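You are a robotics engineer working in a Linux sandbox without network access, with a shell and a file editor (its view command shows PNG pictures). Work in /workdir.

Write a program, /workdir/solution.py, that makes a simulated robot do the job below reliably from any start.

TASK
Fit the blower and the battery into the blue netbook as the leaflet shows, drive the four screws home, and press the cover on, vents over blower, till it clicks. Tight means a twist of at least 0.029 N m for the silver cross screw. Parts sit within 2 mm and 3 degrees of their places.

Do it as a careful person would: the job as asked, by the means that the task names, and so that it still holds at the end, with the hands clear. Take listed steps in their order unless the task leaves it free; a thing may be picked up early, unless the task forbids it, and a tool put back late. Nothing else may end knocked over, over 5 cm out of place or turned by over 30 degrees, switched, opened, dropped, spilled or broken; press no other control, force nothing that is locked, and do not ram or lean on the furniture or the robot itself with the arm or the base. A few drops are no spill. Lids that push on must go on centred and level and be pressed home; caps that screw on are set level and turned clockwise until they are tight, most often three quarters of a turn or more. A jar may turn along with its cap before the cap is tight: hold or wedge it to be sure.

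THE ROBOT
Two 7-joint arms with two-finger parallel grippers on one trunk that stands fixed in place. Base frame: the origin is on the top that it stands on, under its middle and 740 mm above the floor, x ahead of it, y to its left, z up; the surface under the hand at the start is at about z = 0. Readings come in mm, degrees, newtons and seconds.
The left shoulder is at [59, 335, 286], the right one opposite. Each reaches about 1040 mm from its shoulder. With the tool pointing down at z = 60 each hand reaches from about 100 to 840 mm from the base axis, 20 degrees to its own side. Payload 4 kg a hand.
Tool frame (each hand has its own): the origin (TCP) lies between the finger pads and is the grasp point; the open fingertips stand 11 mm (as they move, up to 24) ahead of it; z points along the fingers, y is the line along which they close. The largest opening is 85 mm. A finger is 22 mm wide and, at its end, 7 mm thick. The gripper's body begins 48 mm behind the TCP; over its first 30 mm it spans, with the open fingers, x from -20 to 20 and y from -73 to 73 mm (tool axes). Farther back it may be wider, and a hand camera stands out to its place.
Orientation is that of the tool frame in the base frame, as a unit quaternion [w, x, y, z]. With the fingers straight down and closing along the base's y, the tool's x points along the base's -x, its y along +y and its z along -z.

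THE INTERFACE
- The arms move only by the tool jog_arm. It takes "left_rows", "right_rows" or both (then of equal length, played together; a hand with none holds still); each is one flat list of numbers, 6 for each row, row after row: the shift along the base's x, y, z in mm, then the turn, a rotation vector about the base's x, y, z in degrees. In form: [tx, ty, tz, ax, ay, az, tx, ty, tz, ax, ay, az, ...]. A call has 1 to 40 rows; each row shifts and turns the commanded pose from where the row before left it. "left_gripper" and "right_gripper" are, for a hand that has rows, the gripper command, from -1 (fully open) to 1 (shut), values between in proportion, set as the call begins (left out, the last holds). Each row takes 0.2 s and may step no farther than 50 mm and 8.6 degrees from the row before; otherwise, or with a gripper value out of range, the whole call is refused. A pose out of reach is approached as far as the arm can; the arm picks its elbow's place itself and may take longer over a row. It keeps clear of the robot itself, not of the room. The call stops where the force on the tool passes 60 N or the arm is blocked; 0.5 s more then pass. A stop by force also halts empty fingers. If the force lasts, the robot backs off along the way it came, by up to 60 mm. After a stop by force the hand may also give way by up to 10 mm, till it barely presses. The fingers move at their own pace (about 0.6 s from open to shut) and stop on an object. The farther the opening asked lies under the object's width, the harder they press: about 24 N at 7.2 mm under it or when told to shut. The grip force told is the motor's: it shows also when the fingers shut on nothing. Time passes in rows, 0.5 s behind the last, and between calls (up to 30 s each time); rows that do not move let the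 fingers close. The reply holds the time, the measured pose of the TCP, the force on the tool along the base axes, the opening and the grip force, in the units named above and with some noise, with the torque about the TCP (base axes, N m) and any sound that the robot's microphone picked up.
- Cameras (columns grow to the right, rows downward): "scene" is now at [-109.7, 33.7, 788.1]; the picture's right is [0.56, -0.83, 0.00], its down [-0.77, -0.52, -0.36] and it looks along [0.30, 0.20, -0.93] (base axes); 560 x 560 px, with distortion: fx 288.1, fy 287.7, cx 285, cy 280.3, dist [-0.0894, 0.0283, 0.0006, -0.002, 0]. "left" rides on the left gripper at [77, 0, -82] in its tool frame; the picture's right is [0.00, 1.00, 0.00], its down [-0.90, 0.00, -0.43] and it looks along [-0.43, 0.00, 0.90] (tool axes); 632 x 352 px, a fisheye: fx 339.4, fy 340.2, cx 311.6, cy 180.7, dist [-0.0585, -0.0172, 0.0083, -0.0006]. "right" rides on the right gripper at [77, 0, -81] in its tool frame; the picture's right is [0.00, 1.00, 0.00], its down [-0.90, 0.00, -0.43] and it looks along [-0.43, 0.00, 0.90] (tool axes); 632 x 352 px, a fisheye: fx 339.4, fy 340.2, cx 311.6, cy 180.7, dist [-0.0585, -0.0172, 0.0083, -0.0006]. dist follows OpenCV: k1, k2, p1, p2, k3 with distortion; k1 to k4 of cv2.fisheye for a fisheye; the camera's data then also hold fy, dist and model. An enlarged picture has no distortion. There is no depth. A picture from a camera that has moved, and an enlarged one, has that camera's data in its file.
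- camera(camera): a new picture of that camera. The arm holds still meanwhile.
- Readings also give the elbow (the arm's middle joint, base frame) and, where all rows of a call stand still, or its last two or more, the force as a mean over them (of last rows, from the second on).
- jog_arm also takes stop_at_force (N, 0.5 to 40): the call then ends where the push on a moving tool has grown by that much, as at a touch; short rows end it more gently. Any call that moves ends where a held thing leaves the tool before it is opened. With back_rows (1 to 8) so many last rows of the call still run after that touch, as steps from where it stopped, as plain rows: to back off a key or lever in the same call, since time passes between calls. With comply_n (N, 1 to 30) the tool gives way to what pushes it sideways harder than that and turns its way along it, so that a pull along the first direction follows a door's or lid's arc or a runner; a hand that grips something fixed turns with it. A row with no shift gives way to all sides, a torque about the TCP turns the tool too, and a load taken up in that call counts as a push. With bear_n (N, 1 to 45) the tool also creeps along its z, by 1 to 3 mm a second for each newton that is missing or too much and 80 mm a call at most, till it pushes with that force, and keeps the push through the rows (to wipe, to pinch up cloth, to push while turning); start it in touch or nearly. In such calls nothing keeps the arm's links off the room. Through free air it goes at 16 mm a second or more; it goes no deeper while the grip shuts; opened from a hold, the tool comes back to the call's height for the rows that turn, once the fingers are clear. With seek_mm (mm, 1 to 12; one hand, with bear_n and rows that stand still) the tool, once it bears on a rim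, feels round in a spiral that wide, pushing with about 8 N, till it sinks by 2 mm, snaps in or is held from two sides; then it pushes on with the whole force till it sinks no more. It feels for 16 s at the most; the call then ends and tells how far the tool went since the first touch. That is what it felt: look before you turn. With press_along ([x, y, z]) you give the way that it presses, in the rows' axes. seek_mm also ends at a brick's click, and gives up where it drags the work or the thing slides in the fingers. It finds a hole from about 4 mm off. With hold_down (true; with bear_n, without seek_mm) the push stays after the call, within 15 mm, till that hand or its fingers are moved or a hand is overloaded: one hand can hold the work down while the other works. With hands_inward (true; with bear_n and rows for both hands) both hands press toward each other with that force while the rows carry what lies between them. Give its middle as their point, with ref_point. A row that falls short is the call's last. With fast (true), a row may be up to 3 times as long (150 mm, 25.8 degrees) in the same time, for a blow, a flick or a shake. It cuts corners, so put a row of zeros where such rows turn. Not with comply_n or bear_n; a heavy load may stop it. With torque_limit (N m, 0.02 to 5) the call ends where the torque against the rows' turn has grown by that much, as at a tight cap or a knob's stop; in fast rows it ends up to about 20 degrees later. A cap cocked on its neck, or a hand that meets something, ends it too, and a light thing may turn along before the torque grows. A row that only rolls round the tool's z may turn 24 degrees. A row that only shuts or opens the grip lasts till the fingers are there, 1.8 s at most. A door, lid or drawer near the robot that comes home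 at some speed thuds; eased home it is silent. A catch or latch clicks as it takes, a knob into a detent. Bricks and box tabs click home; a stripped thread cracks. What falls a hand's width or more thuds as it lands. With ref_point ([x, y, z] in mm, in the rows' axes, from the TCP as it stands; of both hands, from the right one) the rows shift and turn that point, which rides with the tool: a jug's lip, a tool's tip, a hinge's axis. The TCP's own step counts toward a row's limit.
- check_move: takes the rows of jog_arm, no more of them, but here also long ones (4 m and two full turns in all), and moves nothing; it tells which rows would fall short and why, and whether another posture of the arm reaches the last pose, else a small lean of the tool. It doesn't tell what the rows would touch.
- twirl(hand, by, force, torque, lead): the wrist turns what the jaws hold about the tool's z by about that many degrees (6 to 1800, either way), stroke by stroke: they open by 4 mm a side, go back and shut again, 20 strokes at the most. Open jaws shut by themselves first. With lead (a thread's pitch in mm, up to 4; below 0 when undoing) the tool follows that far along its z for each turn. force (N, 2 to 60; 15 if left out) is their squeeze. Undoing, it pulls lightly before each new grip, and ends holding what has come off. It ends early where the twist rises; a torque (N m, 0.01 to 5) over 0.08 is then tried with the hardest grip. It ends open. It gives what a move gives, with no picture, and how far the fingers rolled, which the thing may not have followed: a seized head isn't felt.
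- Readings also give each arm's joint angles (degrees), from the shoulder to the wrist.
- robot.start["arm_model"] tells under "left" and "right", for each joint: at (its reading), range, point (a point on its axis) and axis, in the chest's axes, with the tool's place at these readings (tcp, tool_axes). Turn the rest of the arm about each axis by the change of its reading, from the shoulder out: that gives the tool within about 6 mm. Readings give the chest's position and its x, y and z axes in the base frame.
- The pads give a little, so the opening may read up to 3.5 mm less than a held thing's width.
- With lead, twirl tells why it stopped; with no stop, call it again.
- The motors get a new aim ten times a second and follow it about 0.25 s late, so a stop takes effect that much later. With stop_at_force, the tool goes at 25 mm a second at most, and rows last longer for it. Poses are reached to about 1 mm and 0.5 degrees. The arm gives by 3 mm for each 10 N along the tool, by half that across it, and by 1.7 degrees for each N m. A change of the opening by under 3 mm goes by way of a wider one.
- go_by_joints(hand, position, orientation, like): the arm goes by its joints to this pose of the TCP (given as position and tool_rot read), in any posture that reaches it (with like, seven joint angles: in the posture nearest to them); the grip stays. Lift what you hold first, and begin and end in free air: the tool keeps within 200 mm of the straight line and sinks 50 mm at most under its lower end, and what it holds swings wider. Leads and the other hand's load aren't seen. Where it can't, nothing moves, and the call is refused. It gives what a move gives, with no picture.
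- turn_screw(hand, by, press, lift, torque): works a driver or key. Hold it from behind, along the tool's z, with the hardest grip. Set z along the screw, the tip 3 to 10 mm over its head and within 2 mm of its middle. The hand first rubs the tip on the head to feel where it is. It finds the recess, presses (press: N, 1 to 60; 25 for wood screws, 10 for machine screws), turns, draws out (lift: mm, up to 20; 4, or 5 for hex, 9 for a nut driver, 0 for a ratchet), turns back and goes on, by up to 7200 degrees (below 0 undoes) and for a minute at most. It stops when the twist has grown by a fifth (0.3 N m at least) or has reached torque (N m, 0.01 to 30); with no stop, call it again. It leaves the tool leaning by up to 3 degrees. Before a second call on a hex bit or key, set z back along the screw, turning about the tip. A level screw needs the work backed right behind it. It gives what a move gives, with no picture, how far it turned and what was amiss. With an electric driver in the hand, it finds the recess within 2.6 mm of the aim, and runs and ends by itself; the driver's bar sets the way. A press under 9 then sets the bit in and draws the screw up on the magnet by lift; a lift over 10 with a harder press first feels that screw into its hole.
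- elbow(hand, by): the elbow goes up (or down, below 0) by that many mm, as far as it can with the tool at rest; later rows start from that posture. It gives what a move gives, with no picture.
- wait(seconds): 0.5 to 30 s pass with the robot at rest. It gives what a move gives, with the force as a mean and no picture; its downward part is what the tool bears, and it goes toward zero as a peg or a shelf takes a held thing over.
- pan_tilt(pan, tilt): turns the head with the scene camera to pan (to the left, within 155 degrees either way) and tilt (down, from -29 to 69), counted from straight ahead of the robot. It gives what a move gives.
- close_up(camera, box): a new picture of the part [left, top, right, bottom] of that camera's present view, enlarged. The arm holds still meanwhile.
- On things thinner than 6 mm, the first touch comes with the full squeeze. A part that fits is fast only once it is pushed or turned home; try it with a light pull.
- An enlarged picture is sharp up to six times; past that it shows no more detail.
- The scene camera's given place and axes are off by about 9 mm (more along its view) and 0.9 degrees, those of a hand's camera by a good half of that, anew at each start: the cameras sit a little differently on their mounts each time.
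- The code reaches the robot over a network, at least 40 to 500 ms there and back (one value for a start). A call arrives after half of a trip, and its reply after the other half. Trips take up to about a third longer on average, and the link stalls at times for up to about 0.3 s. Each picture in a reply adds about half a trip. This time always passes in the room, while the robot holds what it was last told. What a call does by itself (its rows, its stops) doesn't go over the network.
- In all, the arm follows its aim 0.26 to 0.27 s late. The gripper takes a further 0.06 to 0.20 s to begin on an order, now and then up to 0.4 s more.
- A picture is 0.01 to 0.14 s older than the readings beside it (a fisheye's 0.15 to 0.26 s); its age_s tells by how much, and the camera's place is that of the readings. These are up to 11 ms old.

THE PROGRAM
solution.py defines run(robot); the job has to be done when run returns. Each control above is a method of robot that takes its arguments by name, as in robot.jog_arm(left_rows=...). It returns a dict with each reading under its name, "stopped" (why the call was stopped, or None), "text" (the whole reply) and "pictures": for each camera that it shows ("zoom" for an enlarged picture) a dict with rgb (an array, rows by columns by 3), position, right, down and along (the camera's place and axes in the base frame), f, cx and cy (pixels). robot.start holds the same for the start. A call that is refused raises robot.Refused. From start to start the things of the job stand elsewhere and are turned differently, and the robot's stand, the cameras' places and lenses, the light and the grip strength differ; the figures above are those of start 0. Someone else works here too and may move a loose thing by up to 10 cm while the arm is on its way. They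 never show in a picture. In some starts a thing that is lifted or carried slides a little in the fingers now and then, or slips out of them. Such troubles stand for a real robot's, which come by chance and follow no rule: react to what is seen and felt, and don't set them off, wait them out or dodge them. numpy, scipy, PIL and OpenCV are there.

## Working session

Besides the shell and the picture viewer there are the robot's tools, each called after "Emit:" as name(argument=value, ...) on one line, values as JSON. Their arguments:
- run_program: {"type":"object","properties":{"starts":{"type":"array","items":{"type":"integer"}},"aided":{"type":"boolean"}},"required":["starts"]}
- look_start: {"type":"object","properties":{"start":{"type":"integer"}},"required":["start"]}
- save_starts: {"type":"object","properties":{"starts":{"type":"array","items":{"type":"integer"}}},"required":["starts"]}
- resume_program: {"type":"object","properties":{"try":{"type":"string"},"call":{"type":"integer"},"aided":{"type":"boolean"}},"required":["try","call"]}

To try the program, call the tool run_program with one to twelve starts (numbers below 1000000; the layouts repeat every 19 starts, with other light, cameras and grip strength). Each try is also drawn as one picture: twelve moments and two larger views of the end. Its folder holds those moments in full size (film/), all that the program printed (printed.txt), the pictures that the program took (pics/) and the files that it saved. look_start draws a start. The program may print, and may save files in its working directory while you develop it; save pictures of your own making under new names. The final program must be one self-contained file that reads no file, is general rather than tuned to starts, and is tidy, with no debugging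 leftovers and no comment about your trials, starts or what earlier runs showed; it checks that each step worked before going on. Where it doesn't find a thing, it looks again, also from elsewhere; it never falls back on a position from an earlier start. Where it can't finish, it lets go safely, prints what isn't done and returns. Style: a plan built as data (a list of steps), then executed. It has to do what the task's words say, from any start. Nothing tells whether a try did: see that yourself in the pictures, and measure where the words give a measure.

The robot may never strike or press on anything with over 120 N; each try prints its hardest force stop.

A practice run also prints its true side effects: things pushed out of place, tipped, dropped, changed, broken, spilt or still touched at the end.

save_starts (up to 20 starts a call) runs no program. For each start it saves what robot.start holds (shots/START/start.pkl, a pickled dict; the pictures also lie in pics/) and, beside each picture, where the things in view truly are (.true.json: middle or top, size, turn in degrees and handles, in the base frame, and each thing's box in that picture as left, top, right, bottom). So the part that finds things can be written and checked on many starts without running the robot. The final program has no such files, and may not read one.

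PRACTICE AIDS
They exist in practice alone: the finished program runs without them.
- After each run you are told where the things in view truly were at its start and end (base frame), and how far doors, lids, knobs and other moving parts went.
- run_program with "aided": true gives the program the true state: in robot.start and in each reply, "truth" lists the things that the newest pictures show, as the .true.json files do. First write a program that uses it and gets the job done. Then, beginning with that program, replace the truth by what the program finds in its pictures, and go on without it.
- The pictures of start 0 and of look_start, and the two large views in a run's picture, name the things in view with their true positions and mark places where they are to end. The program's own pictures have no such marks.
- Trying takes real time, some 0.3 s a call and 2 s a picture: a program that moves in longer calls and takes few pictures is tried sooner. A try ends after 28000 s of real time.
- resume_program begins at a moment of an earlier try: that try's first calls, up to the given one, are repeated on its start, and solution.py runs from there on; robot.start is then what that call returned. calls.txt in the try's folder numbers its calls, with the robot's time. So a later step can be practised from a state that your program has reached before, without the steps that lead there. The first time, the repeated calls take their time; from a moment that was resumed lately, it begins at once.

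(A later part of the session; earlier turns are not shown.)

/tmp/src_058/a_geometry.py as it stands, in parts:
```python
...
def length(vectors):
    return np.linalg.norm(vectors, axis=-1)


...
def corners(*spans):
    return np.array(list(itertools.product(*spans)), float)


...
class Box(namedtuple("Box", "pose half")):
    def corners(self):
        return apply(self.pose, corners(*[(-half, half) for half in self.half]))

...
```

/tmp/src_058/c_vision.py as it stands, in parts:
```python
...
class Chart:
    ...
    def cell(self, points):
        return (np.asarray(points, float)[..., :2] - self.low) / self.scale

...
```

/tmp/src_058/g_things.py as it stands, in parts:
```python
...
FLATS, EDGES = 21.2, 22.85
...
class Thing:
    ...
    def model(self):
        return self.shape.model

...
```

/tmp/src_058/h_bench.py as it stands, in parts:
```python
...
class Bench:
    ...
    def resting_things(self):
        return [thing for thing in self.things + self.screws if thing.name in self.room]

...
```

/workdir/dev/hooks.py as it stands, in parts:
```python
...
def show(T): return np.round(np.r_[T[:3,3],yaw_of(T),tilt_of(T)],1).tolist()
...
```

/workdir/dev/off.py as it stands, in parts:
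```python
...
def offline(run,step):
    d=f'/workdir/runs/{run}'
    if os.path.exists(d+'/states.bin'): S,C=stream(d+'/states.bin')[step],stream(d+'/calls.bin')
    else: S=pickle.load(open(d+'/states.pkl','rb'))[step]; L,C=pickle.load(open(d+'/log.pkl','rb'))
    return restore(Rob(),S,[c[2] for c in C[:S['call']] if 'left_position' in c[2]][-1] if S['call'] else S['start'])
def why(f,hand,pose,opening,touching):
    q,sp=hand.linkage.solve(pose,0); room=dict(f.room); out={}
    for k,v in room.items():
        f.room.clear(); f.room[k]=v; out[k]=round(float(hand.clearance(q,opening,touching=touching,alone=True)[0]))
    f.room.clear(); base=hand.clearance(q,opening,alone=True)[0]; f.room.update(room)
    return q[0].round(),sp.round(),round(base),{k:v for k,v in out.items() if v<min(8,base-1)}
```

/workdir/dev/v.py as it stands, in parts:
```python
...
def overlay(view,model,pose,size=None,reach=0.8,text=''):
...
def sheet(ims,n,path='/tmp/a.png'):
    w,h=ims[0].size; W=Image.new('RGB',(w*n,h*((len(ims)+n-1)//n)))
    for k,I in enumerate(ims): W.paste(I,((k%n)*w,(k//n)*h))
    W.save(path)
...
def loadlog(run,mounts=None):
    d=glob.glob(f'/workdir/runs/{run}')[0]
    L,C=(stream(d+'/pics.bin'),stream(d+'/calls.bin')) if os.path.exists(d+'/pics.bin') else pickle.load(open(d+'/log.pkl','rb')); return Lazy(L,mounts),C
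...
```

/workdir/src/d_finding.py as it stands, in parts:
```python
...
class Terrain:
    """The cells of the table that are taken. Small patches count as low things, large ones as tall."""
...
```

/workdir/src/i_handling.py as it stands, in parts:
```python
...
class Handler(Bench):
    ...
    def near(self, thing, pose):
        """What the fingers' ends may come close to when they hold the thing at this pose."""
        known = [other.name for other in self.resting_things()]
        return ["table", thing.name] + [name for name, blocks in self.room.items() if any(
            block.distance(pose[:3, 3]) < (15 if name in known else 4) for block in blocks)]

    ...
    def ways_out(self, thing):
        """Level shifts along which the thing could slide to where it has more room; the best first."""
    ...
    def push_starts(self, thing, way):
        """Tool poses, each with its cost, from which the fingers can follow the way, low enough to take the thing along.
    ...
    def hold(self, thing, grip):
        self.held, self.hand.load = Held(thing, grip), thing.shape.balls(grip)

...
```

```bash
cd /workdir; for s in 120 121 122 124 126 127 128 130 142 149; do echo == $s; grep -a "STEP\|TROUBLE\|CRASH\|FALSE\|COCK\|DROP\|feel\|gauge_length\|from_the_side\|left the tool" runs/059_start$s/trace.txt | grep -v "raise the hand\|look at the table\|test drop\|test slide\|drop test" | sed 's/| screws.*//; s/\.0\([],]\)/\1/g; s/ at .*//; s/^\[\([0-9]*\) p[0-9]* t[0-9]*\] */\1 /; s/feel \[[^]]*\]/feel/; s/STEP [0-9]* pick up the fallen screwdriver/PICK/; s/DROP.*/DROP/; s/driver_from_the_side -> Fit(\[[^]]*\]/side/; s/gauge_length -> None/GAUGE/' | tr '\n' ';' | cut -c1-1300; echo; done
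```

```text
== 120
57 STEP 1 bring the netbook within reach ;91 FALSE SLIDE 18;100 feel 42 -> 6.78;105 feel 45 -> -6.22;106 GAUGE;116 feel 42 -> 0.26;147 COCK 65 10 26;148 DROP;156 TROUBLE Trouble('the screwdriver is not in its foot');156 PICK ;188 side 0.85 0.60);190 feel 42 -> 0.10;208 TROUBLE Trouble("the screwdriver can't be brought to its place as it is held");216 feel 42 -> 12.79;241 COCK 92 7 20;242 DROP;250 PICK ;284 feel 42 -> 17.90;293 PICK ;317 feel 42 -> 1.12;336 DROP;336 PICK ;362 side 0.87 0.61);364 feel 42 -> 0.07;384 DROP;384 PICK ;427 side 0.86 0.63);431 feel 42 -> 13.02;

== 121
58 STEP 1 bring the netbook within reach ;93 FALSE SLIDE 8;101 feel 42 -> -0.05;124 COCK 289 13 23;125 DROP;133 PICK ;167 side 0.22 0.45);169 feel 42 -> 6.05;176 feel 45 -> -7.18;177 GAUGE;185 side 0.20 0.42);187 feel 42 -> 13.23;214 DROP;214 PICK ;247 side 0.86 0.64);249 feel 42 -> -0.77;275 COCK 29 9 26;276 DROP;284 PICK ;319 feel 42 -> 3.16;343 COCK 134 4 30;344 DROP;352 TROUBLE Trouble('the screwdriver is not in its foot');352 PICK ;382 side 0.83 0.62);385 feel 42 -> -0.63;406 DROP;406 PICK ;432 side 0.78 0.59);434 feel 42 -> 12.85;458 DROP;

== 122
57 STEP 1 bring the netbook within reach ;100 FALSE SLIDE -10;110 feel 42 -> 22.70;119 PICK ;143 feel 42 -> 14.22;168 DROP;168 PICK ;197 side 0.82 0.60);201 feel 42 -> 12.91;243 COCK 156 14 24;244 DROP;252 TROUBLE Trouble('the screwdriver is not in its foot');252 PICK ;279 side 0.82 0.64);281 feel 42 -> 11.73;313 DROP;313 PICK ;341 side 0.82 0.59);343 feel 42 -> 12.71;371 TROUBLE Trouble("the screwdriver can't be brought to its place as it is held");379 feel 42 -> 0.60;

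== 124
58 STEP 1 bring the netbook within reach ;93 FALSE SLIDE 8;101 feel 42 -> 0.30;125 DROP;125 PICK ;155 side 0.85 0.63);158 feel 42 -> 13.43;191 DROP;191 PICK ;203 PICK ;233 side 0.87 0.63);235 feel 42 -> -0.76;265 COCK 188 11 21;266 DROP;274 PICK ;307 feel 42 -> 5.86;314 feel 45 -> -7.14;315 GAUGE;323 feel 42 -> 10.24;328 feel 45 -> -6.51;329 GAUGE;337 feel 42 -> 11.92;373 COCK 227 4 19;374 DROP;382 PICK ;414 side 0.79 0.61);416 feel 42 -> 13.45;

== 126
58 STEP 1 bring the netbook within reach ;96 FALSE SLIDE 25;106 feel 42 -> 16.15;140 COCK 305 12 23;141 DROP;149 TROUBLE Trouble('the screwdriver is not in its foot');149 PICK ;178 feel 8 -> 0.29;208 side 0.79 0.62);212 feel 42 -> 32.70;224 feel 45 -> 17.76;225 GAUGE;233 side 0.64 0.69);237 feel 42 -> 25.85;243 feel 45 -> -7.05;244 GAUGE;252 side 0.86 0.67);255 feel 42 -> 10.10;265 PICK ;292 feel 42 -> 14.35;324 COCK 282 7 26;325 DROP;333 TROUBLE Trouble('the screwdriver is not in its foot');333 PICK ;359 side 0.72 0.56);361 feel 42 -> 12.39;372 TROUBLE Trouble('the screwdriver is not in its foot');

== 127
56 STEP 1 bring the netbook within reach ;68 FALSE SLIDE 25;76 feel 42 -> 13.82;102 COCK 46 11 21;103 DROP;111 PICK ;138 side 0.17 0.30);140 feel 42 -> 6.19;145 feel 45 -> -7.09;146 GAUGE;154 side 0.17 0.29);158 feel 42 -> 12.94;193 COCK 215 14 29;194 DROP;202 TROUBLE Trouble('the screwdriver is not in its foot');202 PICK ;249 side 0.87 0.62);251 feel 42 -> 13.64;281 COCK 289 6 29;282 DROP;290 PICK ;327 feel 42 -> 18.33;335 feel 45 -> -8.78;336 GAUGE;344 feel 42 -> 0.59;372 COCK 166 10 22;373 DROP;381 TROUBLE Trouble('the screwdriver is not in its foot');381 PICK ;414 side 0.82 0.60);416 feel 42 -> 8.40;456 COCK 328 7 24;457 DROP;

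== 128
59 STEP 1 bring the netbook within reach ;92 FALSE SLIDE -10;100 feel 42 -> 22.53;129 COCK 264 13 24;130 DROP;138 TROUBLE Trouble('the screwdriver is not in its foot');138 PICK ;170 side 0.86 0.64);172 feel 42 -> 13.02;200 COCK 17 8 30;201 DROP;209 PICK ;239 feel 42 -> 4.95;244 feel 45 -> -8.15;245 GAUGE;253 feel 42 -> 13.77;287 COCK 265 12 19;288 DROP;296 TROUBLE Trouble('the screwdriver is not in its foot');296 PICK ;324 side 0.82 0.61);326 feel 42 -> 12.50;350 DROP;

== 130
58 STEP 1 bring the netbook within reach ;89 FALSE SLIDE 25;97 feel 42 -> 14.36;147 COCK 216 8 26;148 DROP;156 PICK ;181 feel 42 -> 10.30;186 feel 45 -> -6.61;187 GAUGE;197 feel 42 -> 5.08;206 PICK ;229 !! go_by_joints stopped (left hand): the held thing left the tool; the commanded pose is now the measured one;229 TROUBLE Trouble('the held thing slipped out of the fingers');236 TROUBLE Trouble('the screwdriver is not in its foot');236 PICK ;262 side 0.88 0.63);264 feel 42 -> 12.19;297 DROP;297 PICK ;329 feel 8 -> 2.60;356 side 0.86 0.61);359 feel 42 -> -0.70;384 COCK 245 13 22;385 DROP;393 TROUBLE Trouble('the screwdriver is not in its foot');393 PICK ;421 side 0.81 0.59);423 feel 42 -> 12.87;

== 142
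58 STEP 1 bring the netbook within reach ;71 FALSE SLIDE 18;81 feel 42 -> 49.52;88 feel 45 -> 36.82;89 GAUGE;99 feel 42 -> 26.05;107 feel 45 -> 12.83;108 GAUGE;118 feel 42 -> 10.36;127 TROUBLE Trouble('the screwdriver is not in its foot');127 PICK ;136 TROUBLE OutOfReach('the screwdriver is out of reach');138 PICK ;166 TROUBLE OutOfReach('the screwdriver is out of reach');168 PICK ;174 TROUBLE OutOfReach('the screwdriver is out of reach');176 PICK ;182 TROUBLE OutOfReach('the screwdriver is out of reach');184 PICK ;190 TROUBLE OutOfReach('the screwdriver is out of reach');192 PICK ;198 TROUBLE OutOfReach('the screwdriver is out of reach');200 PICK ;206 TROUBLE OutOfReach('the screwdriver is out of reach');208 PICK ;217 TROUBLE OutOfReach('the screwdriver is out of reach');219 PICK ;228 TROUBLE OutOfReach('the screwdriver is out of reach');230 PICK ;250 TROUBLE OutOfReach('the screwdriver is out of reach');252 PICK ;258 TROUBLE OutOfReach('the screwdriver is out of reach');260 PICK ;266 TROUBLE OutOfReach('the screwdriver is out of reach');268 PICK ;274 TROUBLE OutOfReach('the screwdriver is out of reach');276 PICK ;282 TROUBLE OutOfReach('the screwdriver is out of reach');284 PICK ;290 TROUBLE OutOfReach('the screwdriver is out of reach');292 PICK ;298 TROUBLE OutOfReach('the scr

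== 149
57 STEP 1 bring the netbook within reach ;89 FALSE SLIDE -10;97 feel 42 -> 22.17;150 COCK 319 13 28;151 DROP;159 TROUBLE Trouble('the screwdriver is not in its foot');159 PICK ;189 side 0.73 0.55);191 feel 42 -> 13.07;228 DROP;228 PICK ;266 side 0.87 0.62);268 feel 42 -> 17.22;275 feel 45 -> 2.91;276 GAUGE;282 side 0.86 0.66);285 feel 42 -> 11.97;315 COCK 293 14 27;316 DROP;324 PICK ;358 feel 42 -> 5.88;363 feel 45 -> -6.92;364 GAUGE;373 feel 42 -> 0.35;395 COCK 326 11 21;396 DROP;404 TROUBLE Trouble('the screwdriver is not in its foot');404 PICK ;433 feel 8 -> 1.27;454 side 0.72 0.55);456 feel 42 -> 12.78;
```

```bash
cd /workdir; awk -F'[][ ]' '$2>=58 && $2<=170' runs/059_start142/trace.txt | grep -v "screw_heads\|COLLAR\|specks" | sed 's/| screws.*//; s/\.0\([],]\)/\1/g' | cut -c1-210; echo; awk -F'[][ ]' '$2>=200 && $2<=266' runs/059_start126/trace.txt | grep -v "screw_heads\|COLLAR\|specks" | sed 's/| screws.*//; s/\.0\([],]\)/\1/g' | cut -c1-210
```

```text
[58 p26 t101]   search NETBOOK [p22] -> Fit([281.7, -0.8, -9.4, -89.9, 0.3] 0.94 1.00)
[58 p26 t101]   search NETBOOK [p23] -> Fit([283.4, -1.4, -9.8, -89.9, 0.2] 0.95 1.00)
[58 p26 t101]   search NETBOOK [p24] -> Fit([289.9, -4.9, -7.1, -90, 0.4] 0.86 1.00)
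[58 p26 t101]   search NETBOOK [p25] -> Fit([285.8, 0.5, -10.2, -89.9, 0.2] 0.95 1.00)
[58 p26 t101]   measure NETBOOK [p22 p23 p24 p25] -> Fit([284.8, -0.3, -0.7, -90.5, 0] 0.93 1.00)
[58 p26 t101]   search NETBOOK [p0 p1 p2 p3 p4 p5] -> Fit([298.5, -2.9, -2.2, -89.3, 0.9] 0.93 1.00)
[58 p26 t101]   measure NETBOOK [p0 p1 p2 p3 p4 p5] -> Fit([284.8, -0.3, 0, -90.5, 0] 0.93 1.00)
[58 p26 t101]   search NETBOOK [p0 p1 p2 p3 p4 p5] -> Fit([284.8, -0.3, 0, -90.5, 0] 0.93 1.00)
[58 p26 t101]   search BLOWER [p0 p1 p2 p3 p4 p5] -> Fit([328.1, -416, 0, -170, 0] 0.96 0.95)
[58 p26 t101]   search BATTERY [p0 p1 p2 p3 p4 p5] -> Fit([288, -215, 12, -0.5, 0] 0.81 0.95)
[58 p26 t101]   search COVER [p0 p1 p2 p3 p4 p5] -> Fit([320.6, 407.6, 14.8, -34, 5.9] 0.99 0.93)
[58 p26 t101]   search FOOT [p0 p1 p2 p3 p4 p5] -> Fit([380.1, -334.5, 0, 2.1, 0] 0.98 0.89)
[58 p26 t101] STEP 1 bring the netbook within reach 
[58 p26 t101]   driving right [225.7, 107.2, 22, -90.5, 0] -> Driving(Stance([225.7, 107.2, 128, -75.5, 0] [69, 33, 0, 97, 0, 50, 35] 36) 180)
[58 p26 t101]   driving right [268.3, 59.8, 22, -90.5, 0] -> Driving(Stance([268.3, 59.8, 128, -90.5, 0] [62, 30, 0, 103, 0, 47, 28] 36) 180)
[58 p26 t101]   driving right [267.3, -60.1, 22, -90.5, 0] -> Driving(Stance([267.3, -60.1, 128, -90.5, 0] [52, 20, 0, 121, 0, 39, 37] 36) 180)
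[58 p26 t101]   driving right [223.9, -106.8, 22, -90.5, 0] -> Driving(Stance([223.9, -106.8, 128, -90.5, 0] [54, 13, 0, 132, 0, 35, 36] 36) 180)
[58 p26 t101] STEP 2 drop test
[58 p26 t101]   best_grasp screwdriver -> Grasp(right [0, 0, 106, 180, 0] [-1, 20, 0, 126, 0, 34, 1] 5)
[58 p26 t101]   driving right [225.7, 107.2, 22, 0, 0] -> Driving(Stance([225.7, 107.2, 128, -75, 0] [69, 33, 0, 97, 0, 50, 36] 36) 180)
[58 p26 t101]   best_grasp screwdriver -> None
[58 p26 t101]   best_grasp screwdriver -> Grasp(right [0, 0, 106, 180, 0] [-1, 20, 0, 126, 0, 34, 1] 5)
[62 p27 t129]   search FOOT [p26] -> Fit([383.2, -334.1, 0, -0.1, 0] 0.73 1.00)
[62 p27 t129]   best_grasp screwdriver -> Grasp(right [0, 0, 106, 180, 0] [-1, 20, 0, 125, 0, 34, 1] 4)
[63 p27 t131]   jog {'right_gripper': 0.17370892018779338} [380.2, -334.3, 181.1, 0, 170.1] j3,7 [0, 1] open 35.3 [-0.3, -0.1, 0.4] [-0.02, -0.01, 0.01] 
[66 p28 t134]   fit_lying FOOT [p26 p27] -> Fit([383.3, -334.1, 0, -2.6, 0] 0.80 1.00)
[66 p28 t134]   measure FOOT [p27] -> Fit([383.3, -334.1, 0, -2.6, 0] 0.77 1.00)
[68 p28 t141]   lower_fingers screwdriver [383.3, -334.1, 112, -0, 180] -> True
[69 p28 t142]   jog {'right_gripper': 1.0} [383.3, -333.8, 112.6, 0, 179.9] j3,7 [0, 1] open 21.5 [0, 0.7, -0.1] [-0.03, -0.03, 0] 
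[69 p28 t142]   hold screwdriver [0.2, 0, 106.6, 0, 179.9] -> None
[70 p28 t144]   take screwdriver -> True
[71 p28 t145]   hold screwdriver [0.1, 0, 88.6, 0, 179.9] -> None
[71 p28 t145] FALSE SLIDE 18
[71 p28 t145] TROUBLE Trouble('test slide')
[71 p28 t145] STEP 3 raise the hand clear and empty it 
[74 p29 t148]   search FOOT [p28] -> Fit([383.7, -334.2, 0, -0.7, 0] 0.89 1.00)
[77 p30 t152]   driver_by_its_handle -> Fit([395, -334.3, 64.7, 0, 8.2] 0.78 0.57)
[77 p30 t152]   hold screwdriver [-3.1, 0.4, 83.8, -0, 166] -> None
[81 p30 t159]   feel [383.7, -334.2, 6, 0, 0] 42 -> 49.52
[82 p30 t177]   jog {'bear_n': 5, 'press_along': [0, 0, -1], 'seek_mm': 4} [383.1, -333.6, 43.4, 0.2, 0.3] j3,7 [-0, 1] open 21.6 [-1.2, -0.6, 4.7] [-0.13, 0.07, -0.02] 
[83 p30 t194]   jog {'bear_n': 5, 'press_along': [0, 0, -1], 'seek_mm': 2} [382.9, -335.1, 43.2, -1.1, 0.4] j3,7 [0, 0] open 21.6 [-0.1, -0.4, 4.9] [-0.05, -0.11, -0.03] 
[84 p30 t196]   jog {'bear_n': 5, 'press_along': [0, 0, -1], 'comply_n': 1} [381.7, -334.6, 43.1, -0.2, 0.2] j3,7 [-0, 2] open 21.6 [1.3, -0.6, 3.1] [-0.01, -0.1, -0.01] 
[85 p30 t198]   free_place screwdriver -> [460, -340, 0, -0.2, 0]
[88 p30 t203]   feel [460, -340, 0, -0.2, 0] 45 -> 36.82
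[88 p30 t203]   hold screwdriver [-12.1, 0.4, 119.5, -0, 166] -> None
[89 p30 t205]   gauge_length -> None
[94 p31 t212]   search FOOT [p30] -> Fit([397.1, -334.7, 0, 0.3, 0] 0.94 1.00)
[97 p32 t216]   driver_by_its_handle -> Fit([378.1, -335, 78.8, -0.2, 11.4] 0.89 0.42)
[97 p32 t216]   hold screwdriver [-21.3, 0.4, 103.9, -0, 163.5] -> None
[99 p32 t223]   feel [397.1, -334.7, 6, 0, 0] 42 -> 26.05
[100 p32 t230]   jog {'bear_n': 5, 'press_along': [0, 0, -1], 'seek_mm': 4} [400.4, -336.8, 18.8, -0.2, 0.1] j3,7 [-2, 1] open 21.6 [-0.2, 0.1, -0.5] [-0.02, -0.03, -0.03] stopped in row 5 (right hand): it sank
[101 p32 t248]   jog {'bear_n': 5, 'press_along': [0, 0, -1], 'seek_mm': 2} [400.3, -337.3, 18.6, -1.2, 0.5] j3,7 [-1, 0] open 21.6 [1.8, -0.4, 3.4] [-0.05, -0.13, 0.02] 
[102 p32 t250]   jog {'bear_n': 5, 'press_along': [0, 0, -1], 'comply_n': 1} [400.2, -337.6, 18.7, -0.2, 0.1] j3,7 [-3, 2] open 21.6 [0.2, -0.7, 3.4] [0.04, -0.08, 0] 
[103 p32 t251]   free_place screwdriver -> [460, -400, 0, -0.2, 0]
[107 p32 t261]   feel [460, -400, 0, -0.2, 0] 45 -> 12.83
[107 p32 t261]   hold screwdriver [-24.9, 0.4, 116.2, -0, 163.5] -> None
[108 p32 t263]   gauge_length -> None
[109 p32 t267]    TRUE green cross screwdriver [388, -350, 150] -30.0 28 
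[110 p32 t269]    TRUE green cross screwdriver [388, -351, 130] -30.0 28 
[113 p33 t270]   search FOOT [p32] -> Fit([394.1, -337.5, 0, 1.3, 0] 0.92 1.00)
[116 p34 t275]   driver_by_its_handle -> Fit([388.1, -337.5, 63.7, 0.2, 3] 0.90 0.51)
[116 p34 t275]   hold screwdriver [-7.6, 0.3, 120.6, 0, 167.8] -> None
[118 p34 t286]   feel [394.1, -337.5, 6, 0, 0] 42 -> 10.36
[119 p34 t288]   jog {'bear_n': 5, 'press_along': [0, 0, -1], 'comply_n': 1} [393.6, -336.8, 16.1, -0.1, 0.3] j3,7 [3, 2] open 21.6 [0.1, 0.2, 3.7] [0.03, 0.14, -0.03] 
[119 p34 t290]    TRUE green cross screwdriver [422, -282, 11] -102.0 89 
[120 p34 t290]   jog {'right_gripper': 0.2816901408450704} [426.9, -336.9, 132.2, 0.1, 167.7] j3,7 [3, 2] open 30.1 [0.3, 0.1, 0.5] [-0.03, 0.01, 0.04] 
[120 p34 t291]    TRUE green cross screwdriver [421, -289, 10] -84.0 88 
[124 p35 t294]   search FOOT [p34] -> Fit([395.4, -338.2, 0, 2.1, 0] 0.89 1.00)
[127 p36 t298]   standing_driver -> None
[127 p36 t298] TROUBLE Trouble('the screwdriver is not in its foot') at check_foot < stow_driver < put_away < recover
[127 p36 t298] STEP 4 raise the hand clear and empty it 
[127 p36 t298] STEP 5 pick up the fallen screwdriver 
[130 p37 t303]   fallen_driver -> Fit([422.3, -290.9, 3.8, 4.3, 1.9] 0.80 0.90)
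[133 p38 t308]   fallen_driver -> Fit([420.9, -289.6, 0.7, 4.3, 2] 0.77 1.00)
[133 p38 t308]   best_grasp screwdriver -> Grasp(left [3.8, -0, 27.6, -0, 30] [72, 68, 0, 52, 37, 58, 84] -33)
[133 p38 t308]   best_grasp screwdriver -> None
[136 p39 t312]   fallen_driver -> Fit([420.9, -289.4, 0, 4.2, 0] 0.77 1.00)
[136 p39 t312]   best_grasp screwdriver -> None
[136 p39 t312]   best_grasp screwdriver -> None
[136 p39 t312] TROUBLE OutOfReach('the screwdriver is out of reach') at move_aside < pick < retrieve_driver
[136 p39 t312] STEP 6 raise the hand clear and empty it 
[137 p39 t316]   jog {'right_gripper': 0.0821596244131455} [368.3, -259.2, 87.9, -30.1, 170.1] j3,7 [1, -71] open 39.3 [0.3, -0.5, 0.3] [-0.03, 0.01, 0] 
[138 p39 t317] STEP 7 pick up the fallen screwdriver 
[141 p40 t320]   fallen_driver -> Fit([420.8, -289.4, -1.4, 4.4, 9.3] 0.74 1.00)
[141 p40 t320]   best_grasp screwdriver -> Grasp(right [16, -3.8, 31.4, -0, 20] [-12, 37, 0, 127, -61, 25, -104] -24)
[141 p40 t320]   best_grasp screwdriver -> None
[144 p41 t325]   fallen_driver -> Fit([420.8, -289.1, 0.7, 4.4, 2.4] 0.81 1.00)
[144 p41 t325]   best_grasp screwdriver -> None
[144 p41 t325]   best_grasp screwdriver -> Grasp(left [3.8, 0, 27.6, 0, 30] [73, 68, 0, 52, 38, 58, 83] -32)
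[144 p41 t325]   free_place screwdriver -> [460, 220, 0, 4.4, 0]
[144 p41 t325]   best_grasp screwdriver -> Grasp(left [3.8, 0, 27.6, 0, 30] [73, 68, 0, 52, 38, 58, 83] -32)
[151 p42 t342]   search NETBOOK [p41] -> Fit([282, -1.9, 0, -90.2, 0] 0.88 0.88)
[162 p46 t365]   search NETBOOK [p42] -> Fit([281.9, -1.8, 0, -90.1, 0] 0.93 0.89)
[162 p46 t365]   search NETBOOK [p43] -> Fit([286.2, -3.8, 0, -90.1, 0] 0.93 1.00)
[162 p46 t365]   search NETBOOK [p44] -> Fit([288.3, 0.2, -0.6, -90.3, 0.3] 0.94 0.97)
[162 p46 t365]   search NETBOOK [p45] -> Fit([287.4, -0.9, 1.6, -90.1, 0.3] 0.96 0.97)
[162 p46 t365]   measure NETBOOK [p42 p43 p44 p45] -> Fit([284.8, -0.4, -0.9, -90.4, 0] 0.95 1.00)
[166 p47 t374]   fallen_driver -> Fit([421.3, -289.1, 1, 4.6, 1.6] 0.81 1.00)
[166 p47 t374]   best_grasp screwdriver -> None
[166 p47 t374] TROUBLE OutOfReach('the screwdriver is out of reach') at pick < move_aside < pick < retrieve_driver
[166 p47 t374] STEP 8 raise the hand clear and empty it 
[167 p47 t377]   jog {'left_gripper': -0.9953051643192488} [390, -271.4, 75, -30, 155.2] j3,7 [1, -56] open 85.0 [-1.4, -0.6, 0.1] [0, 0, 0.01] 
[168 p47 t379] STEP 9 pick up the fallen screwdriver 

[200 p48 t424]    TRUE green cross screwdriver [397, -184, 162] 155.0 57 
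[203 p49 t425]   search FOOT [p48] -> Fit([378.1, -143.1, 0, -2.7, 0] 0.94 1.00)
[203 p49 t430]    TRUE green cross screwdriver [227, -228, 85] 46.0 73 
[204 p49 t434]    TRUE green cross screwdriver [215, -132, 107] -55.0 57 
[208 p50 t440]   driver_from_the_side -> Fit([377, -152, 61.4, 75, 4.8] 0.79 0.62)
[208 p50 t440]   hold screwdriver [80.2, -0.7, 47.8, -179.8, 110.4] -> None
[212 p50 t449]   feel [378.1, -143.1, 6, 0, 0] 42 -> 32.70
[213 p50 t466]   jog {'bear_n': 5, 'press_along': [0, 0, -1], 'seek_mm': 4} [377.6, -142, 39.1, 74.8, 0.2] j3,7 [1, 14] open 19.4 [0.5, -1.2, 4.6] [-0.08, 0.01, 0.01] 
[214 p50 t483]   jog {'bear_n': 5, 'press_along': [0, 0, -1], 'seek_mm': 2} [376.9, -142.7, 38.9, 73.8, 0.3] j3,7 [1, 16] open 19.4 [0.4, -0.7, 6.3] [0.01, -0.1, 0.04] 
[215 p50 t485]   jog {'bear_n': 5, 'press_along': [0, 0, -1], 'comply_n': 1} [375.7, -142.4, 39, 74.7, 0.2] j3,7 [1, 14] open 19.1 [0.5, 0.4, 3.2] [0.02, -0.11, 0.02] 
[216 p50 t486]   free_place screwdriver -> [380, -220, 0, 74.8, 0]
[216 p50 t490]    TRUE green cross screwdriver [163, -115, 102] -100.0 29 
[217 p50 t492]    TRUE green cross screwdriver [163, -224, 77] -35.0 51 
[218 p50 t495]    TRUE green cross screwdriver [268, -278, 100] 20.0 33 
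[219 p50 t498]    TRUE green cross screwdriver [362, -202, 126] 80.0 20 
[220 p50 t500]    TRUE green cross screwdriver [362, -202, 101] 80.0 20 
[221 p50 t501]    TRUE green cross screwdriver [363, -202, 88] 80.0 20 
[223 p50 t507]    TRUE green cross screwdriver [363, -202, 60] 80.0 20 
[224 p50 t507]   feel [380, -220, 0, 74.8, 0] 45 -> 17.76
[224 p50 t507]   hold screwdriver [96.8, -0.7, 54, -179.8, 110.4] -> None
[224 p50 t508]    TRUE green cross screwdriver [363, -202, 118] 80.0 20 
[225 p50 t508]   gauge_length -> None
[226 p50 t514]    TRUE green cross screwdriver [332, -105, 171] 37.0 44 
[229 p51 t515]   search FOOT [p50] -> Fit([374.6, -147.2, 0, -2.5, 0] 0.83 1.00)
[230 p51 t522]    TRUE green cross screwdriver [350, -141, 124] 111.0 19 
[233 p52 t523]   driver_from_the_side -> Fit([376.6, -148.5, 56.9, -15, 5.1] 0.64 0.69)
[233 p52 t523]   hold screwdriver [102.7, -1.1, 58.2, -179.7, 115.7] -> None
[237 p52 t534]   feel [374.6, -147.2, 6, 0, 0] 42 -> 25.85
[238 p52 t541]   jog {'bear_n': 5, 'press_along': [0, 0, -1], 'seek_mm': 4} [379.7, -148.8, 13.6, -15.1, 0.9] j3,7 [-2, -11] open 18.9 [0.5, -0.8, 0.2] [-0.03, -0.02, -0.01] stopped in row 5 (right hand): it sa
[239 p52 t543]   jog {'bear_n': 5, 'press_along': [0, 0, -1], 'comply_n': 1} [379.7, -148.8, 13.5, -15.1, 0.9] j3,7 [-2, -11] open 18.9 [0, 0.1, 3.1] [0.01, 0.01, -0.01] 
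[240 p52 t545]   free_place screwdriver -> [380, -220, 0, -15.2, 0]
[243 p52 t556]   feel [380, -220, 0, -15.2, 0] 45 -> -7.05
[243 p52 t556]   hold screwdriver [96.3, -1.1, 55.1, -179.7, 115.7] -> None
[244 p52 t558]   gauge_length -> None
[245 p52 t564]    TRUE green cross screwdriver [328, -108, 172] 37.0 44 
[248 p53 t565]   search FOOT [p52] -> Fit([372.2, -146.2, 0, -3.4, 0] 0.82 1.00)
[252 p54 t574]   driver_from_the_side -> Fit([367.3, -146.3, 61.3, -15.4, 12.3] 0.86 0.67)
[252 p54 t574]   hold screwdriver [100.9, -1, 51.8, -179.2, 128] -> None
[255 p54 t586]   feel [372.2, -146.2, 6, 0, 0] 42 -> 10.10
[256 p54 t588]   jog {'bear_n': 5, 'press_along': [0, 0, -1], 'comply_n': 1} [372.2, -146.4, 15.9, -15.7, 0.4] j3,7 [-4, 6] open 18.9 [1, -0.9, 2.9] [0.03, -0.03, 0] 
[257 p54 t589]   jog {'right_gripper': 0.34507042253521136} [393.5, -150.9, 125.7, 165.3, 128.4] j3,7 [-4, 5] open 27.7 [0, -0.3, -0.4] [0.01, 0.03, 0] 
[257 p54 t591]    TRUE green cross screwdriver [381, -149, 79] 114.0 11 
[262 p55 t599]   search FOOT [p54] -> Fit([372.5, -146.6, 0, 3.1, 0] 0.82 1.00)
[265 p56 t603]   standing_driver -> [-4.1, 0.9, 17.1, -11.7, 10.9]
[265 p56 t603] STEP 8 pick up the fallen screwdriver 
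```

View /workdir/runs/059_start142/film.png

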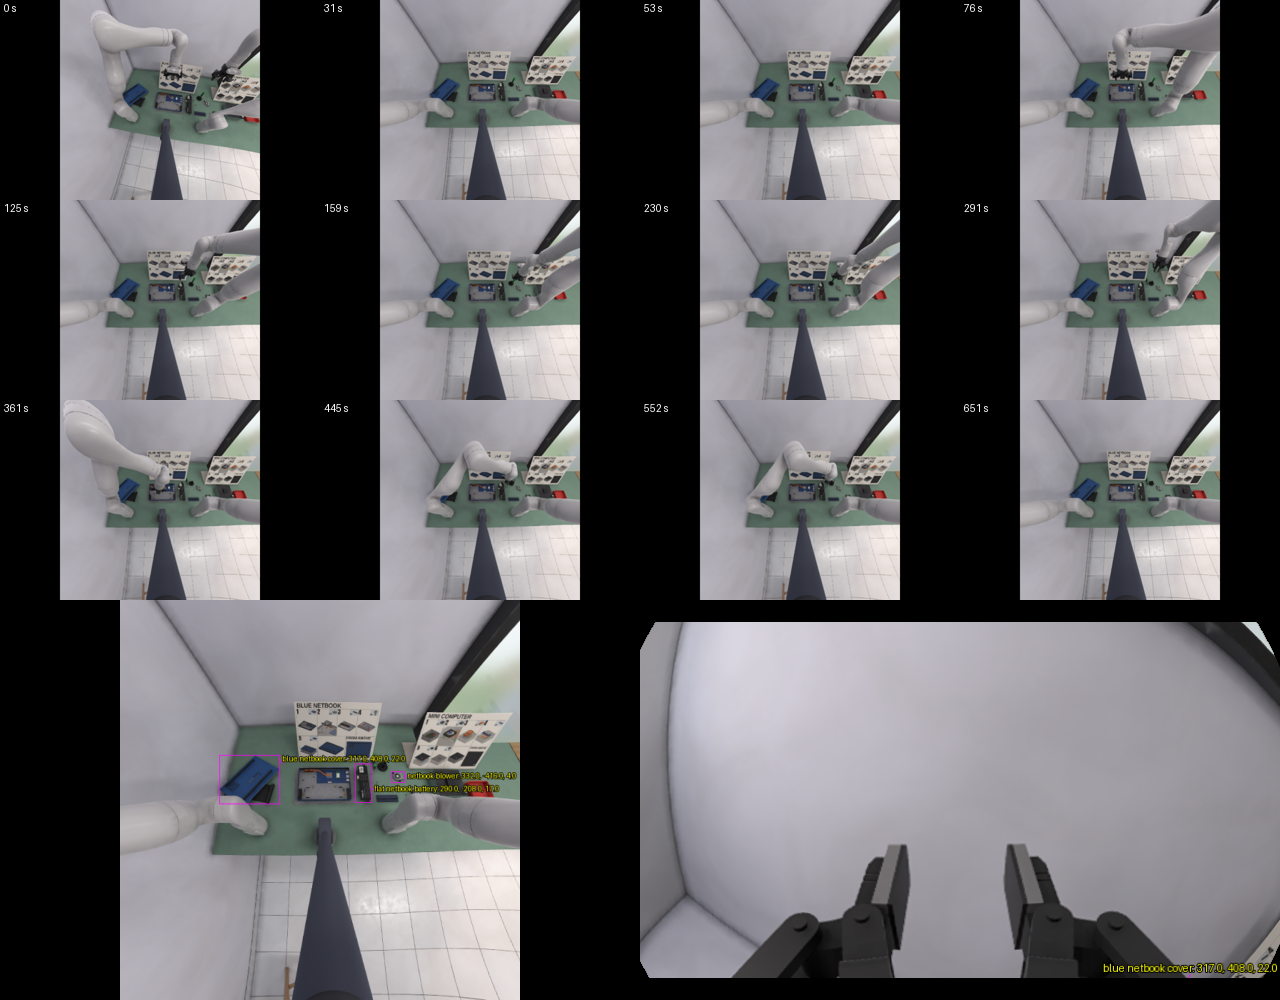

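```bash
cd /workdir; awk -F'[][ ]' '$2>=168 && $2<=340' runs/059_start142/trace.txt | grep -v "screw_heads\|COLLAR\|specks\|jog {\|raise the\|NETBOOK" | sed 's/| screws.*//; s/\.0\([],]\)/\1/g' | cut -c1-170 | head -70; cat > dev/t13.py <<'E'
from v import *
V,C=loadlog('059_start142')
ims=[overlay(V[i],None,None,420,text=f'{i} '+V.L[i]['tag'][:40]) for i in (29,31,33,36,37,38)]
sheet(ims,3)
E
cd dev; python3 t13.py; cat off.py
```

```text
[168 p47 t379] STEP 9 pick up the fallen screwdriver 
[171 p48 t381]   fallen_driver -> Fit([421.2, -289, 0.9, 4.6, 1.6] 0.80 1.00)
[171 p48 t381]   best_grasp screwdriver -> None
[171 p48 t381]   push_out screwdriver -> False
[171 p48 t381]   best_grasp screwdriver -> None
[174 p49 t387]   fallen_driver -> Fit([425.2, -288.8, -0.9, 5, 10.7] 0.78 1.00)
[174 p49 t387]   best_grasp screwdriver -> None
[174 p49 t387]   best_grasp screwdriver -> None
[174 p49 t387] TROUBLE OutOfReach('the screwdriver is out of reach') at move_aside < pick < retrieve_driver
[176 p49 t391] STEP 11 pick up the fallen screwdriver 
[179 p50 t394]   fallen_driver -> Fit([421.3, -289, -0.2, 4.6, 3.6] 0.78 1.00)
[179 p50 t394]   best_grasp screwdriver -> Grasp(left [3.8, 0, 27.6, 180, 30] [73, 68, 0, 52, 39, 59, -98] -22)
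[179 p50 t394]   best_grasp screwdriver -> None
[182 p51 t398]   fallen_driver -> Fit([421.3, -288.8, 0.9, 4.6, 1.7] 0.80 1.00)
[182 p51 t398]   best_grasp screwdriver -> None
[182 p51 t398]   best_grasp screwdriver -> None
[182 p51 t398] TROUBLE OutOfReach('the screwdriver is out of reach') at move_aside < pick < retrieve_driver
[184 p51 t403] STEP 13 pick up the fallen screwdriver 
[187 p52 t406]   fallen_driver -> Fit([421.3, -289, 0.7, 4.6, 1.7] 0.75 1.00)
[187 p52 t406]   best_grasp screwdriver -> None
[187 p52 t406]   push_out screwdriver -> False
[187 p52 t406]   best_grasp screwdriver -> None
[190 p53 t411]   fallen_driver -> Fit([421.1, -288.9, 0.6, 4.6, 1.8] 0.78 1.00)
[190 p53 t411]   best_grasp screwdriver -> None
[190 p53 t411]   best_grasp screwdriver -> None
[190 p53 t411] TROUBLE OutOfReach('the screwdriver is out of reach') at move_aside < pick < retrieve_driver
[192 p53 t415] STEP 15 pick up the fallen screwdriver 
[195 p54 t418]   fallen_driver -> Fit([421.2, -289.1, -0.9, 4.7, 5.4] 0.78 1.00)
[195 p54 t418]   best_grasp screwdriver -> Grasp(left [3.8, 0, 27.6, 180, 30] [74, 68, 0, 53, 42, 59, -101] -21)
[195 p54 t418]   best_grasp screwdriver -> None
[198 p55 t422]   fallen_driver -> Fit([421.3, -289.2, 1, 4.6, 1.6] 0.80 1.00)
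[198 p55 t422]   best_grasp screwdriver -> None
[198 p55 t422]   best_grasp screwdriver -> None
[198 p55 t422] TROUBLE OutOfReach('the screwdriver is out of reach') at move_aside < pick < retrieve_driver
[200 p55 t427] STEP 17 pick up the fallen screwdriver 
[203 p56 t430]   fallen_driver -> Fit([421.3, -289.1, 1, 4.6, 1.6] 0.78 1.00)
[203 p56 t430]   best_grasp screwdriver -> None
[203 p56 t430]   push_out screwdriver -> False
[203 p56 t430]   best_grasp screwdriver -> None
[206 p57 t435]   fallen_driver -> Fit([421.3, -289.2, 1, 4.6, 1.8] 0.79 1.00)
[206 p57 t435]   best_grasp screwdriver -> None
[206 p57 t435]   best_grasp screwdriver -> None
[206 p57 t435] TROUBLE OutOfReach('the screwdriver is out of reach') at move_aside < pick < retrieve_driver
[208 p57 t439] STEP 19 pick up the fallen screwdriver 
[211 p58 t442]   fallen_driver -> Fit([421.1, -289.1, 0.7, 4.6, 2] 0.76 1.00)
[211 p58 t442]   best_grasp screwdriver -> Grasp(left [3.8, -0, 27.6, 180, 30] [72, 68, 0, 52, 37, 59, -96] -22)
[211 p58 t442]   best_grasp screwdriver -> None
[214 p59 t447]   fallen_driver -> Fit([421, -289.1, 0.7, 4.6, 2.1] 0.79 1.00)
[214 p59 t447]   best_grasp screwdriver -> None
[214 p59 t447]   best_grasp screwdriver -> Grasp(left [3.8, 0, 27.6, 180, 30] [72, 68, 0, 52, 37, 59, -96] -21)
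[214 p59 t447]   free_place screwdriver -> [460, 220, 0, 4.6, 0]
[214 p59 t447]   best_grasp screwdriver -> Grasp(left [3.8, 0, 27.6, 180, 30] [72, 68, 0, 52, 37, 59, -96] -21)
[217 p60 t452]   fallen_driver -> Fit([421.1, -288.9, 0.9, 4.6, 1.5] 0.79 1.00)
[217 p60 t452]   best_grasp screwdriver -> None
[217 p60 t452] TROUBLE OutOfReach('the screwdriver is out of reach') at pick < move_aside < pick < retrieve_driver
[219 p60 t457] STEP 21 pick up the fallen screwdriver 
[222 p61 t460]   fallen_driver -> Fit([421.3, -289.2, 0.7, 4.6, 1.6] 0.81 1.00)
[222 p61 t460]   best_grasp screwdriver -> None
[222 p61 t460]   push_out screwdriver -> False
[222 p61 t460]   best_grasp screwdriver -> None
[225 p62 t465]   fallen_driver -> Fit([421.2, -289.1, -1.2, 4.7, 5.9] 0.83 1.00)
[225 p62 t465]   best_grasp screwdriver -> None
[225 p62 t465]   best_grasp screwdriver -> Grasp(left [3.8, -0, 27.6, 180, 30] [74, 68, 0, 53, 42, 59, -101] -22)
[225 p62 t465]   free_place screwdriver -> [460, 220, 0, 4.7, 0]
[225 p62 t465]   best_grasp screwdriver -> Grasp(left [3.8, -0, 27.6, 180, 30] [74, 68, 0, 53, 42, 59, -101] -22)
[228 p63 t471]   fallen_driver -> Fit([421.2, -289.1, 0.9, 4.6, 1.7] 0.77 1.00)
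[228 p63 t471]   best_grasp screwdriver -> None
[228 p63 t471] TROUBLE OutOfReach('the screwdriver is out of reach') at pick < move_aside < pick < retrieve_driver
[230 p63 t475] STEP 23 pick up the fallen screwdriver 
[233 p64 t478]   fallen_driver -> Fit([421.4, -289.1, 0.6, 4.6, 2.2] 0.81 1.00)
from v import *
import types,re
_h=open('/workdir/dev/hooks.py').read()
import pickle as _pk
_Fitter=Fitter
exec(_h[_h.index('SHAPES={'):_h.index('def snapshot')]); exec(_h[_h.index('def _unbox'):_h.index('STATES={}')])
class Rob:
    Refused=RuntimeError
def offline(run,step):
    d=f'/workdir/runs/{run}'
    if os.path.exists(d+'/states.bin'): S,C=stream(d+'/states.bin')[step],stream(d+'/calls.bin')
    else: S=pickle.load(open(d+'/states.pkl','rb'))[step]; L,C=pickle.load(open(d+'/log.pkl','rb'))
    return restore(Rob(),S,[c[2] for c in C[:S['call']] if 'left_position' in c[2]][-1] if S['call'] else S['start'])
def why(f,hand,pose,opening,touching):
    q,sp=hand.linkage.solve(pose,0); room=dict(f.room); out={}
    for k,v in room.items():
        f.room.clear(); f.room[k]=v; out[k]=round(float(hand.clearance(q,opening,touching=touching,alone=True)[0]))
    f.room.clear(); base=hand.clearance(q,opening,alone=True)[0]; f.room.update(room)
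    return q[0].round(),sp.round(),round(base),{k:v for k,v in out.items() if v<min(8,base-1)}
```

View /tmp/a.png

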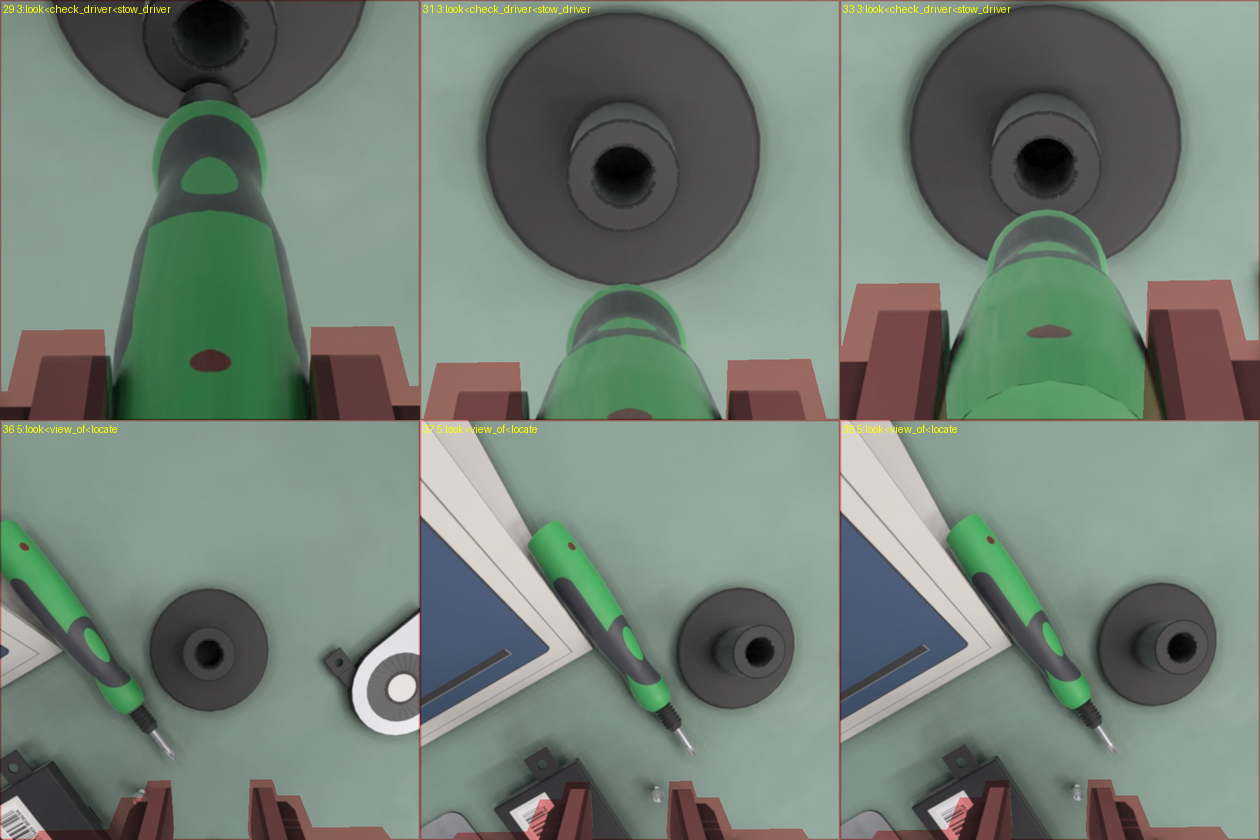

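```bash
cd /workdir/dev; cat > t14.py <<'E'
from off import *
f=offline('059_start142',11)
d=f.driver; print(show(d.pose),show(f.foot.pose),show(f.battery.pose),[show(s.pose)[:2] for s in f.screws])
print('ways',f.ways_out(d)[:4])
for hand in f.hands.values():
  for lean in (48,25,0,-15,-30):
    for yaw in (0,180):
      pose=d.pose@hold((16,0,1),yaw,lean,FLATS)
      print(hand.side,lean,yaw,why(f,hand,pose,FLATS+10,f.near(d,d.pose)))
for way in f.ways_out(d)[:4]:
    way*=min(1,3*d.model.radius/length(way))
    tools,costs=f.push_starts(d,way); print(way,costs[:3],tools[0][:3,3])
    for hand in f.hands.values(): print(why(f,hand,tools[0],0,f.near(d,d.pose)))
t=f.terrain; im=np.uint8(t.taken*120+t.tall*120); im=cv2.cvtColor(im,cv2.COLOR_GRAY2BGR)
for th in f.resting_things():
    for b in f.room[th.name]:
        cv2.polylines(im,[cv2.convexHull(np.int32(t.chart.cell(b.corners())))],True,(0,0,255))
cv2.imwrite('/tmp/b.png',cv2.resize(im,None,fx=2,fy=2,interpolation=0)); print(Terrain.LOW,Terrain.HIGH,Terrain.SCALE)
E
python3 t14.py; grep -n "class Terrain" -A62 ../src/d_finding.py
```

```text
[ 425.16 -288.81   -0.94    4.96   10.66] [ 395.43 -338.15    0.      2.06    0.  ] [ 288.02 -214.98   12.     -0.47    0.  ] [array([ 347.21, -267.75]), array([ 290.  , -289.75]), array([ 211.58, -437.13]), array([ 129.44, -158.84])]
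ways []
right 48 0 (array([  6.,  59.,   0.,  76.,  -1.,  82., 179.]), array([-4.]), 229, {'leaflets': -54})
right 48 180 (array([  11.,  102.,    0.,  166.,   -9., -146.,  -10.]), array([-83.]), -4, {'leaflets': -16, "screwdriver's foot": -13})
right 25 0 (array([  6.,  43.,   0., 103.,  -0.,  48., 179.]), array([-4.]), 230, {'leaflets': -36})
right 25 180 (array([  8.,  48.,   0., 155.,  -2., -59.,  -1.]), array([-42.]), 51, {'leaflets': -5, "screwdriver's foot": 0})
right 0 0 (array([  7.,  34.,   0., 130.,   4.,   5., 175.]), array([0.]), 157, {'leaflets': -11, "screwdriver's foot": 6})
right 0 180 (array([  7.,  34.,   0., 130.,   4.,   5.,  -5.]), array([59.]), 157, {'leaflets': -28, "screwdriver's foot": 6})
right -15 0 (array([  7.,  37.,   0., 146.,  -2., -29., 180.]), array([-5.]), 92, {'leaflets': -8, "screwdriver's foot": 5})
right -15 180 (array([  6.,  38.,   0., 114.,  -0.,  32.,  -1.]), array([85.]), 201, {'leaflets': -37})
right -30 0 (array([  8.,  57.,   0., 160.,  -2., -78., 178.]), array([-59.]), 32, {'leaflets': -4, "screwdriver's foot": -3, 'screw 2': 4})
right -30 180 (array([ 6., 46.,  0., 97., -0., 56., -1.]), array([61.]), 244, {'leaflets': -58})
left 48 0 (array([ 46.,  91.,   0.,   0., -30., 112., 123.]), array([-8.]), 235, {'leaflets': -63, 'battery': -8})
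left 48 180 (array([  82.,   76.,    0.,   54.,   67.,   68., -124.]), array([46.]), -20, {})
left 25 0 (array([ 53.,  87.,   0.,   0., -12., 101., 121.]), array([-8.]), 216, {'leaflets': -41})
left 25 180 (array([  74.,   68.,    0.,   52.,   42.,   59., -101.]), array([44.]), 70, {'leaflets': -5, "screwdriver's foot": 0})
left 0 0 (array([ 63.,  71.,   0.,  35.,  11.,  70., 109.]), array([27.]), 180, {'leaflets': -11, "screwdriver's foot": 6})
left 0 180 (array([ 63.,  71.,   0.,  35.,  11.,  70., -71.]), array([27.]), 194, {'leaflets': -28, "screwdriver's foot": 6})
left -15 0 (array([69., 68.,  0., 48., 29., 60., 92.]), array([40.]), 119, {'leaflets': -8, "screwdriver's foot": 5})
left -15 180 (array([ 57.,  86.,   0.,   0.,  -4.,  96., -62.]), array([-8.]), 247, {'leaflets': -35, "screwdriver's foot": 7})
left -30 0 (array([76., 69.,  0., 54., 48., 60., 73.]), array([46.]), 47, {'leaflets': -4, "screwdriver's foot": -3, 'screw 2': 4})
left -30 180 (array([ 51.,  87.,   0.,   0., -16., 103., -58.]), array([-8.]), 263, {'leaflets': -70, 'battery': -2})
(-120, -1100) (900, 1200) 2
243:class Terrain:
244-    """The cells of the table that are taken. Small patches count as low things, large ones as tall."""
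245-
246-    LOW, HIGH, SCALE = (-120, -1100), (900, 1200), 2
247-
248-    def __init__(self, chart, taken):
249-        self.chart, self.tall = chart, morph(morph(taken, cv2.MORPH_OPEN, 27), cv2.MORPH_DILATE, 14)
250-        self.mark(taken)
251-
252-    def mark(self, taken):
253-        self.taken = taken
254-        self.layers = [(self.SCALE * cv2.distanceTransform(np.uint8(~mask), cv2.DIST_L2, 5).clip(0, 999), height)
255-                       for mask, height in ((taken, 22), (morph(taken & self.tall, cv2.MORPH_DILATE, 6), 80))]
256-
257-    def add(self, outline):
258-        self.mark(self.taken | self.chart.filled(outline))
259-
260-    def carve(self, view):
261-        """Free the cells in which a picture shows the bare table."""
262-        bare = table_pixels(Chart([view], self.LOW, self.HIGH, 0, self.SCALE))
263-        self.mark(morph(self.taken & ~bare, cv2.MORPH_OPEN, 2))
264-
265-    def distance(self, points):
266-        return np.min([np.hypot(self.chart.at(gaps, points), np.maximum(np.asarray(points)[..., 2] - height, 0))
267-                       for gaps, height in self.layers], 0)
268-
269-
270-# The window's corner juts into the room: how far it is from the back wall and from the left wall.
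271-WINDOW = 165, 1120
272-
273-
274-def surroundings(views, known):
275-    """The walls, the leaflets and whatever else stands on the table besides the `known` boxes."""
276-    chart = Chart(views, Terrain.LOW, Terrain.HIGH, 0, Terrain.SCALE)
277-    table = table_pixels(chart)
278-    top = np.vstack([patch for patch in patches(chart, morph(table, cv2.MORPH_OPEN, 6), 20000) if patch[:, 0].min() < 400])
279-    far, right, left = top[top[:, 1] > -200, 0].max(), top[:, 1].min(), top[:, 1].max()
280-    walls = [box(flat(), along, across, (0, 3000)) for along, across in (
281-        ((far, 3000), (-3000, 3000)), ((-3000, 3000), (left, 3000)), ((far - WINDOW[0], 3000), (-3000, left - WINDOW[1])))]
282-    (_, r0), (c1, r1) = chart.cell([(0, right + 30), (far - 30, left - 30)]).astype(int)
283-    busy = np.zeros_like(table)
284-    busy[r0:r1, :c1] = (morph(chart.seen, cv2.MORPH_ERODE, 10) & ~table)[r0:r1, :c1]
285-    busy &= ~morph(chart.shadow(known), cv2.MORPH_DILATE, 4)
286-    tint = shades(chart.rgb) - np.median(shades(chart.rgb[table]), 0)
287-    paper = busy & (tint[..., 0] > 0) & (np.abs(tint[..., 1]) < 0.35)
288-    leaflets = []
289-    for outline in patches(chart, morph(morph(paper, cv2.MORPH_CLOSE, 2), cv2.MORPH_OPEN, 1), 20000):
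290-        hull = cv2.convexHull(outline)[:, 0]
291-        if hull[:, 0].min() > 200:
292-            leaflets.append(leaflet_box(chart, table, hull))
293-            busy &= ~morph(chart.filled(hull), cv2.MORPH_DILATE, 5)
294-    return {"walls": walls, "leaflets": leaflets, "clutter": [Terrain(chart, morph(busy, cv2.MORPH_OPEN, 2))]}
```

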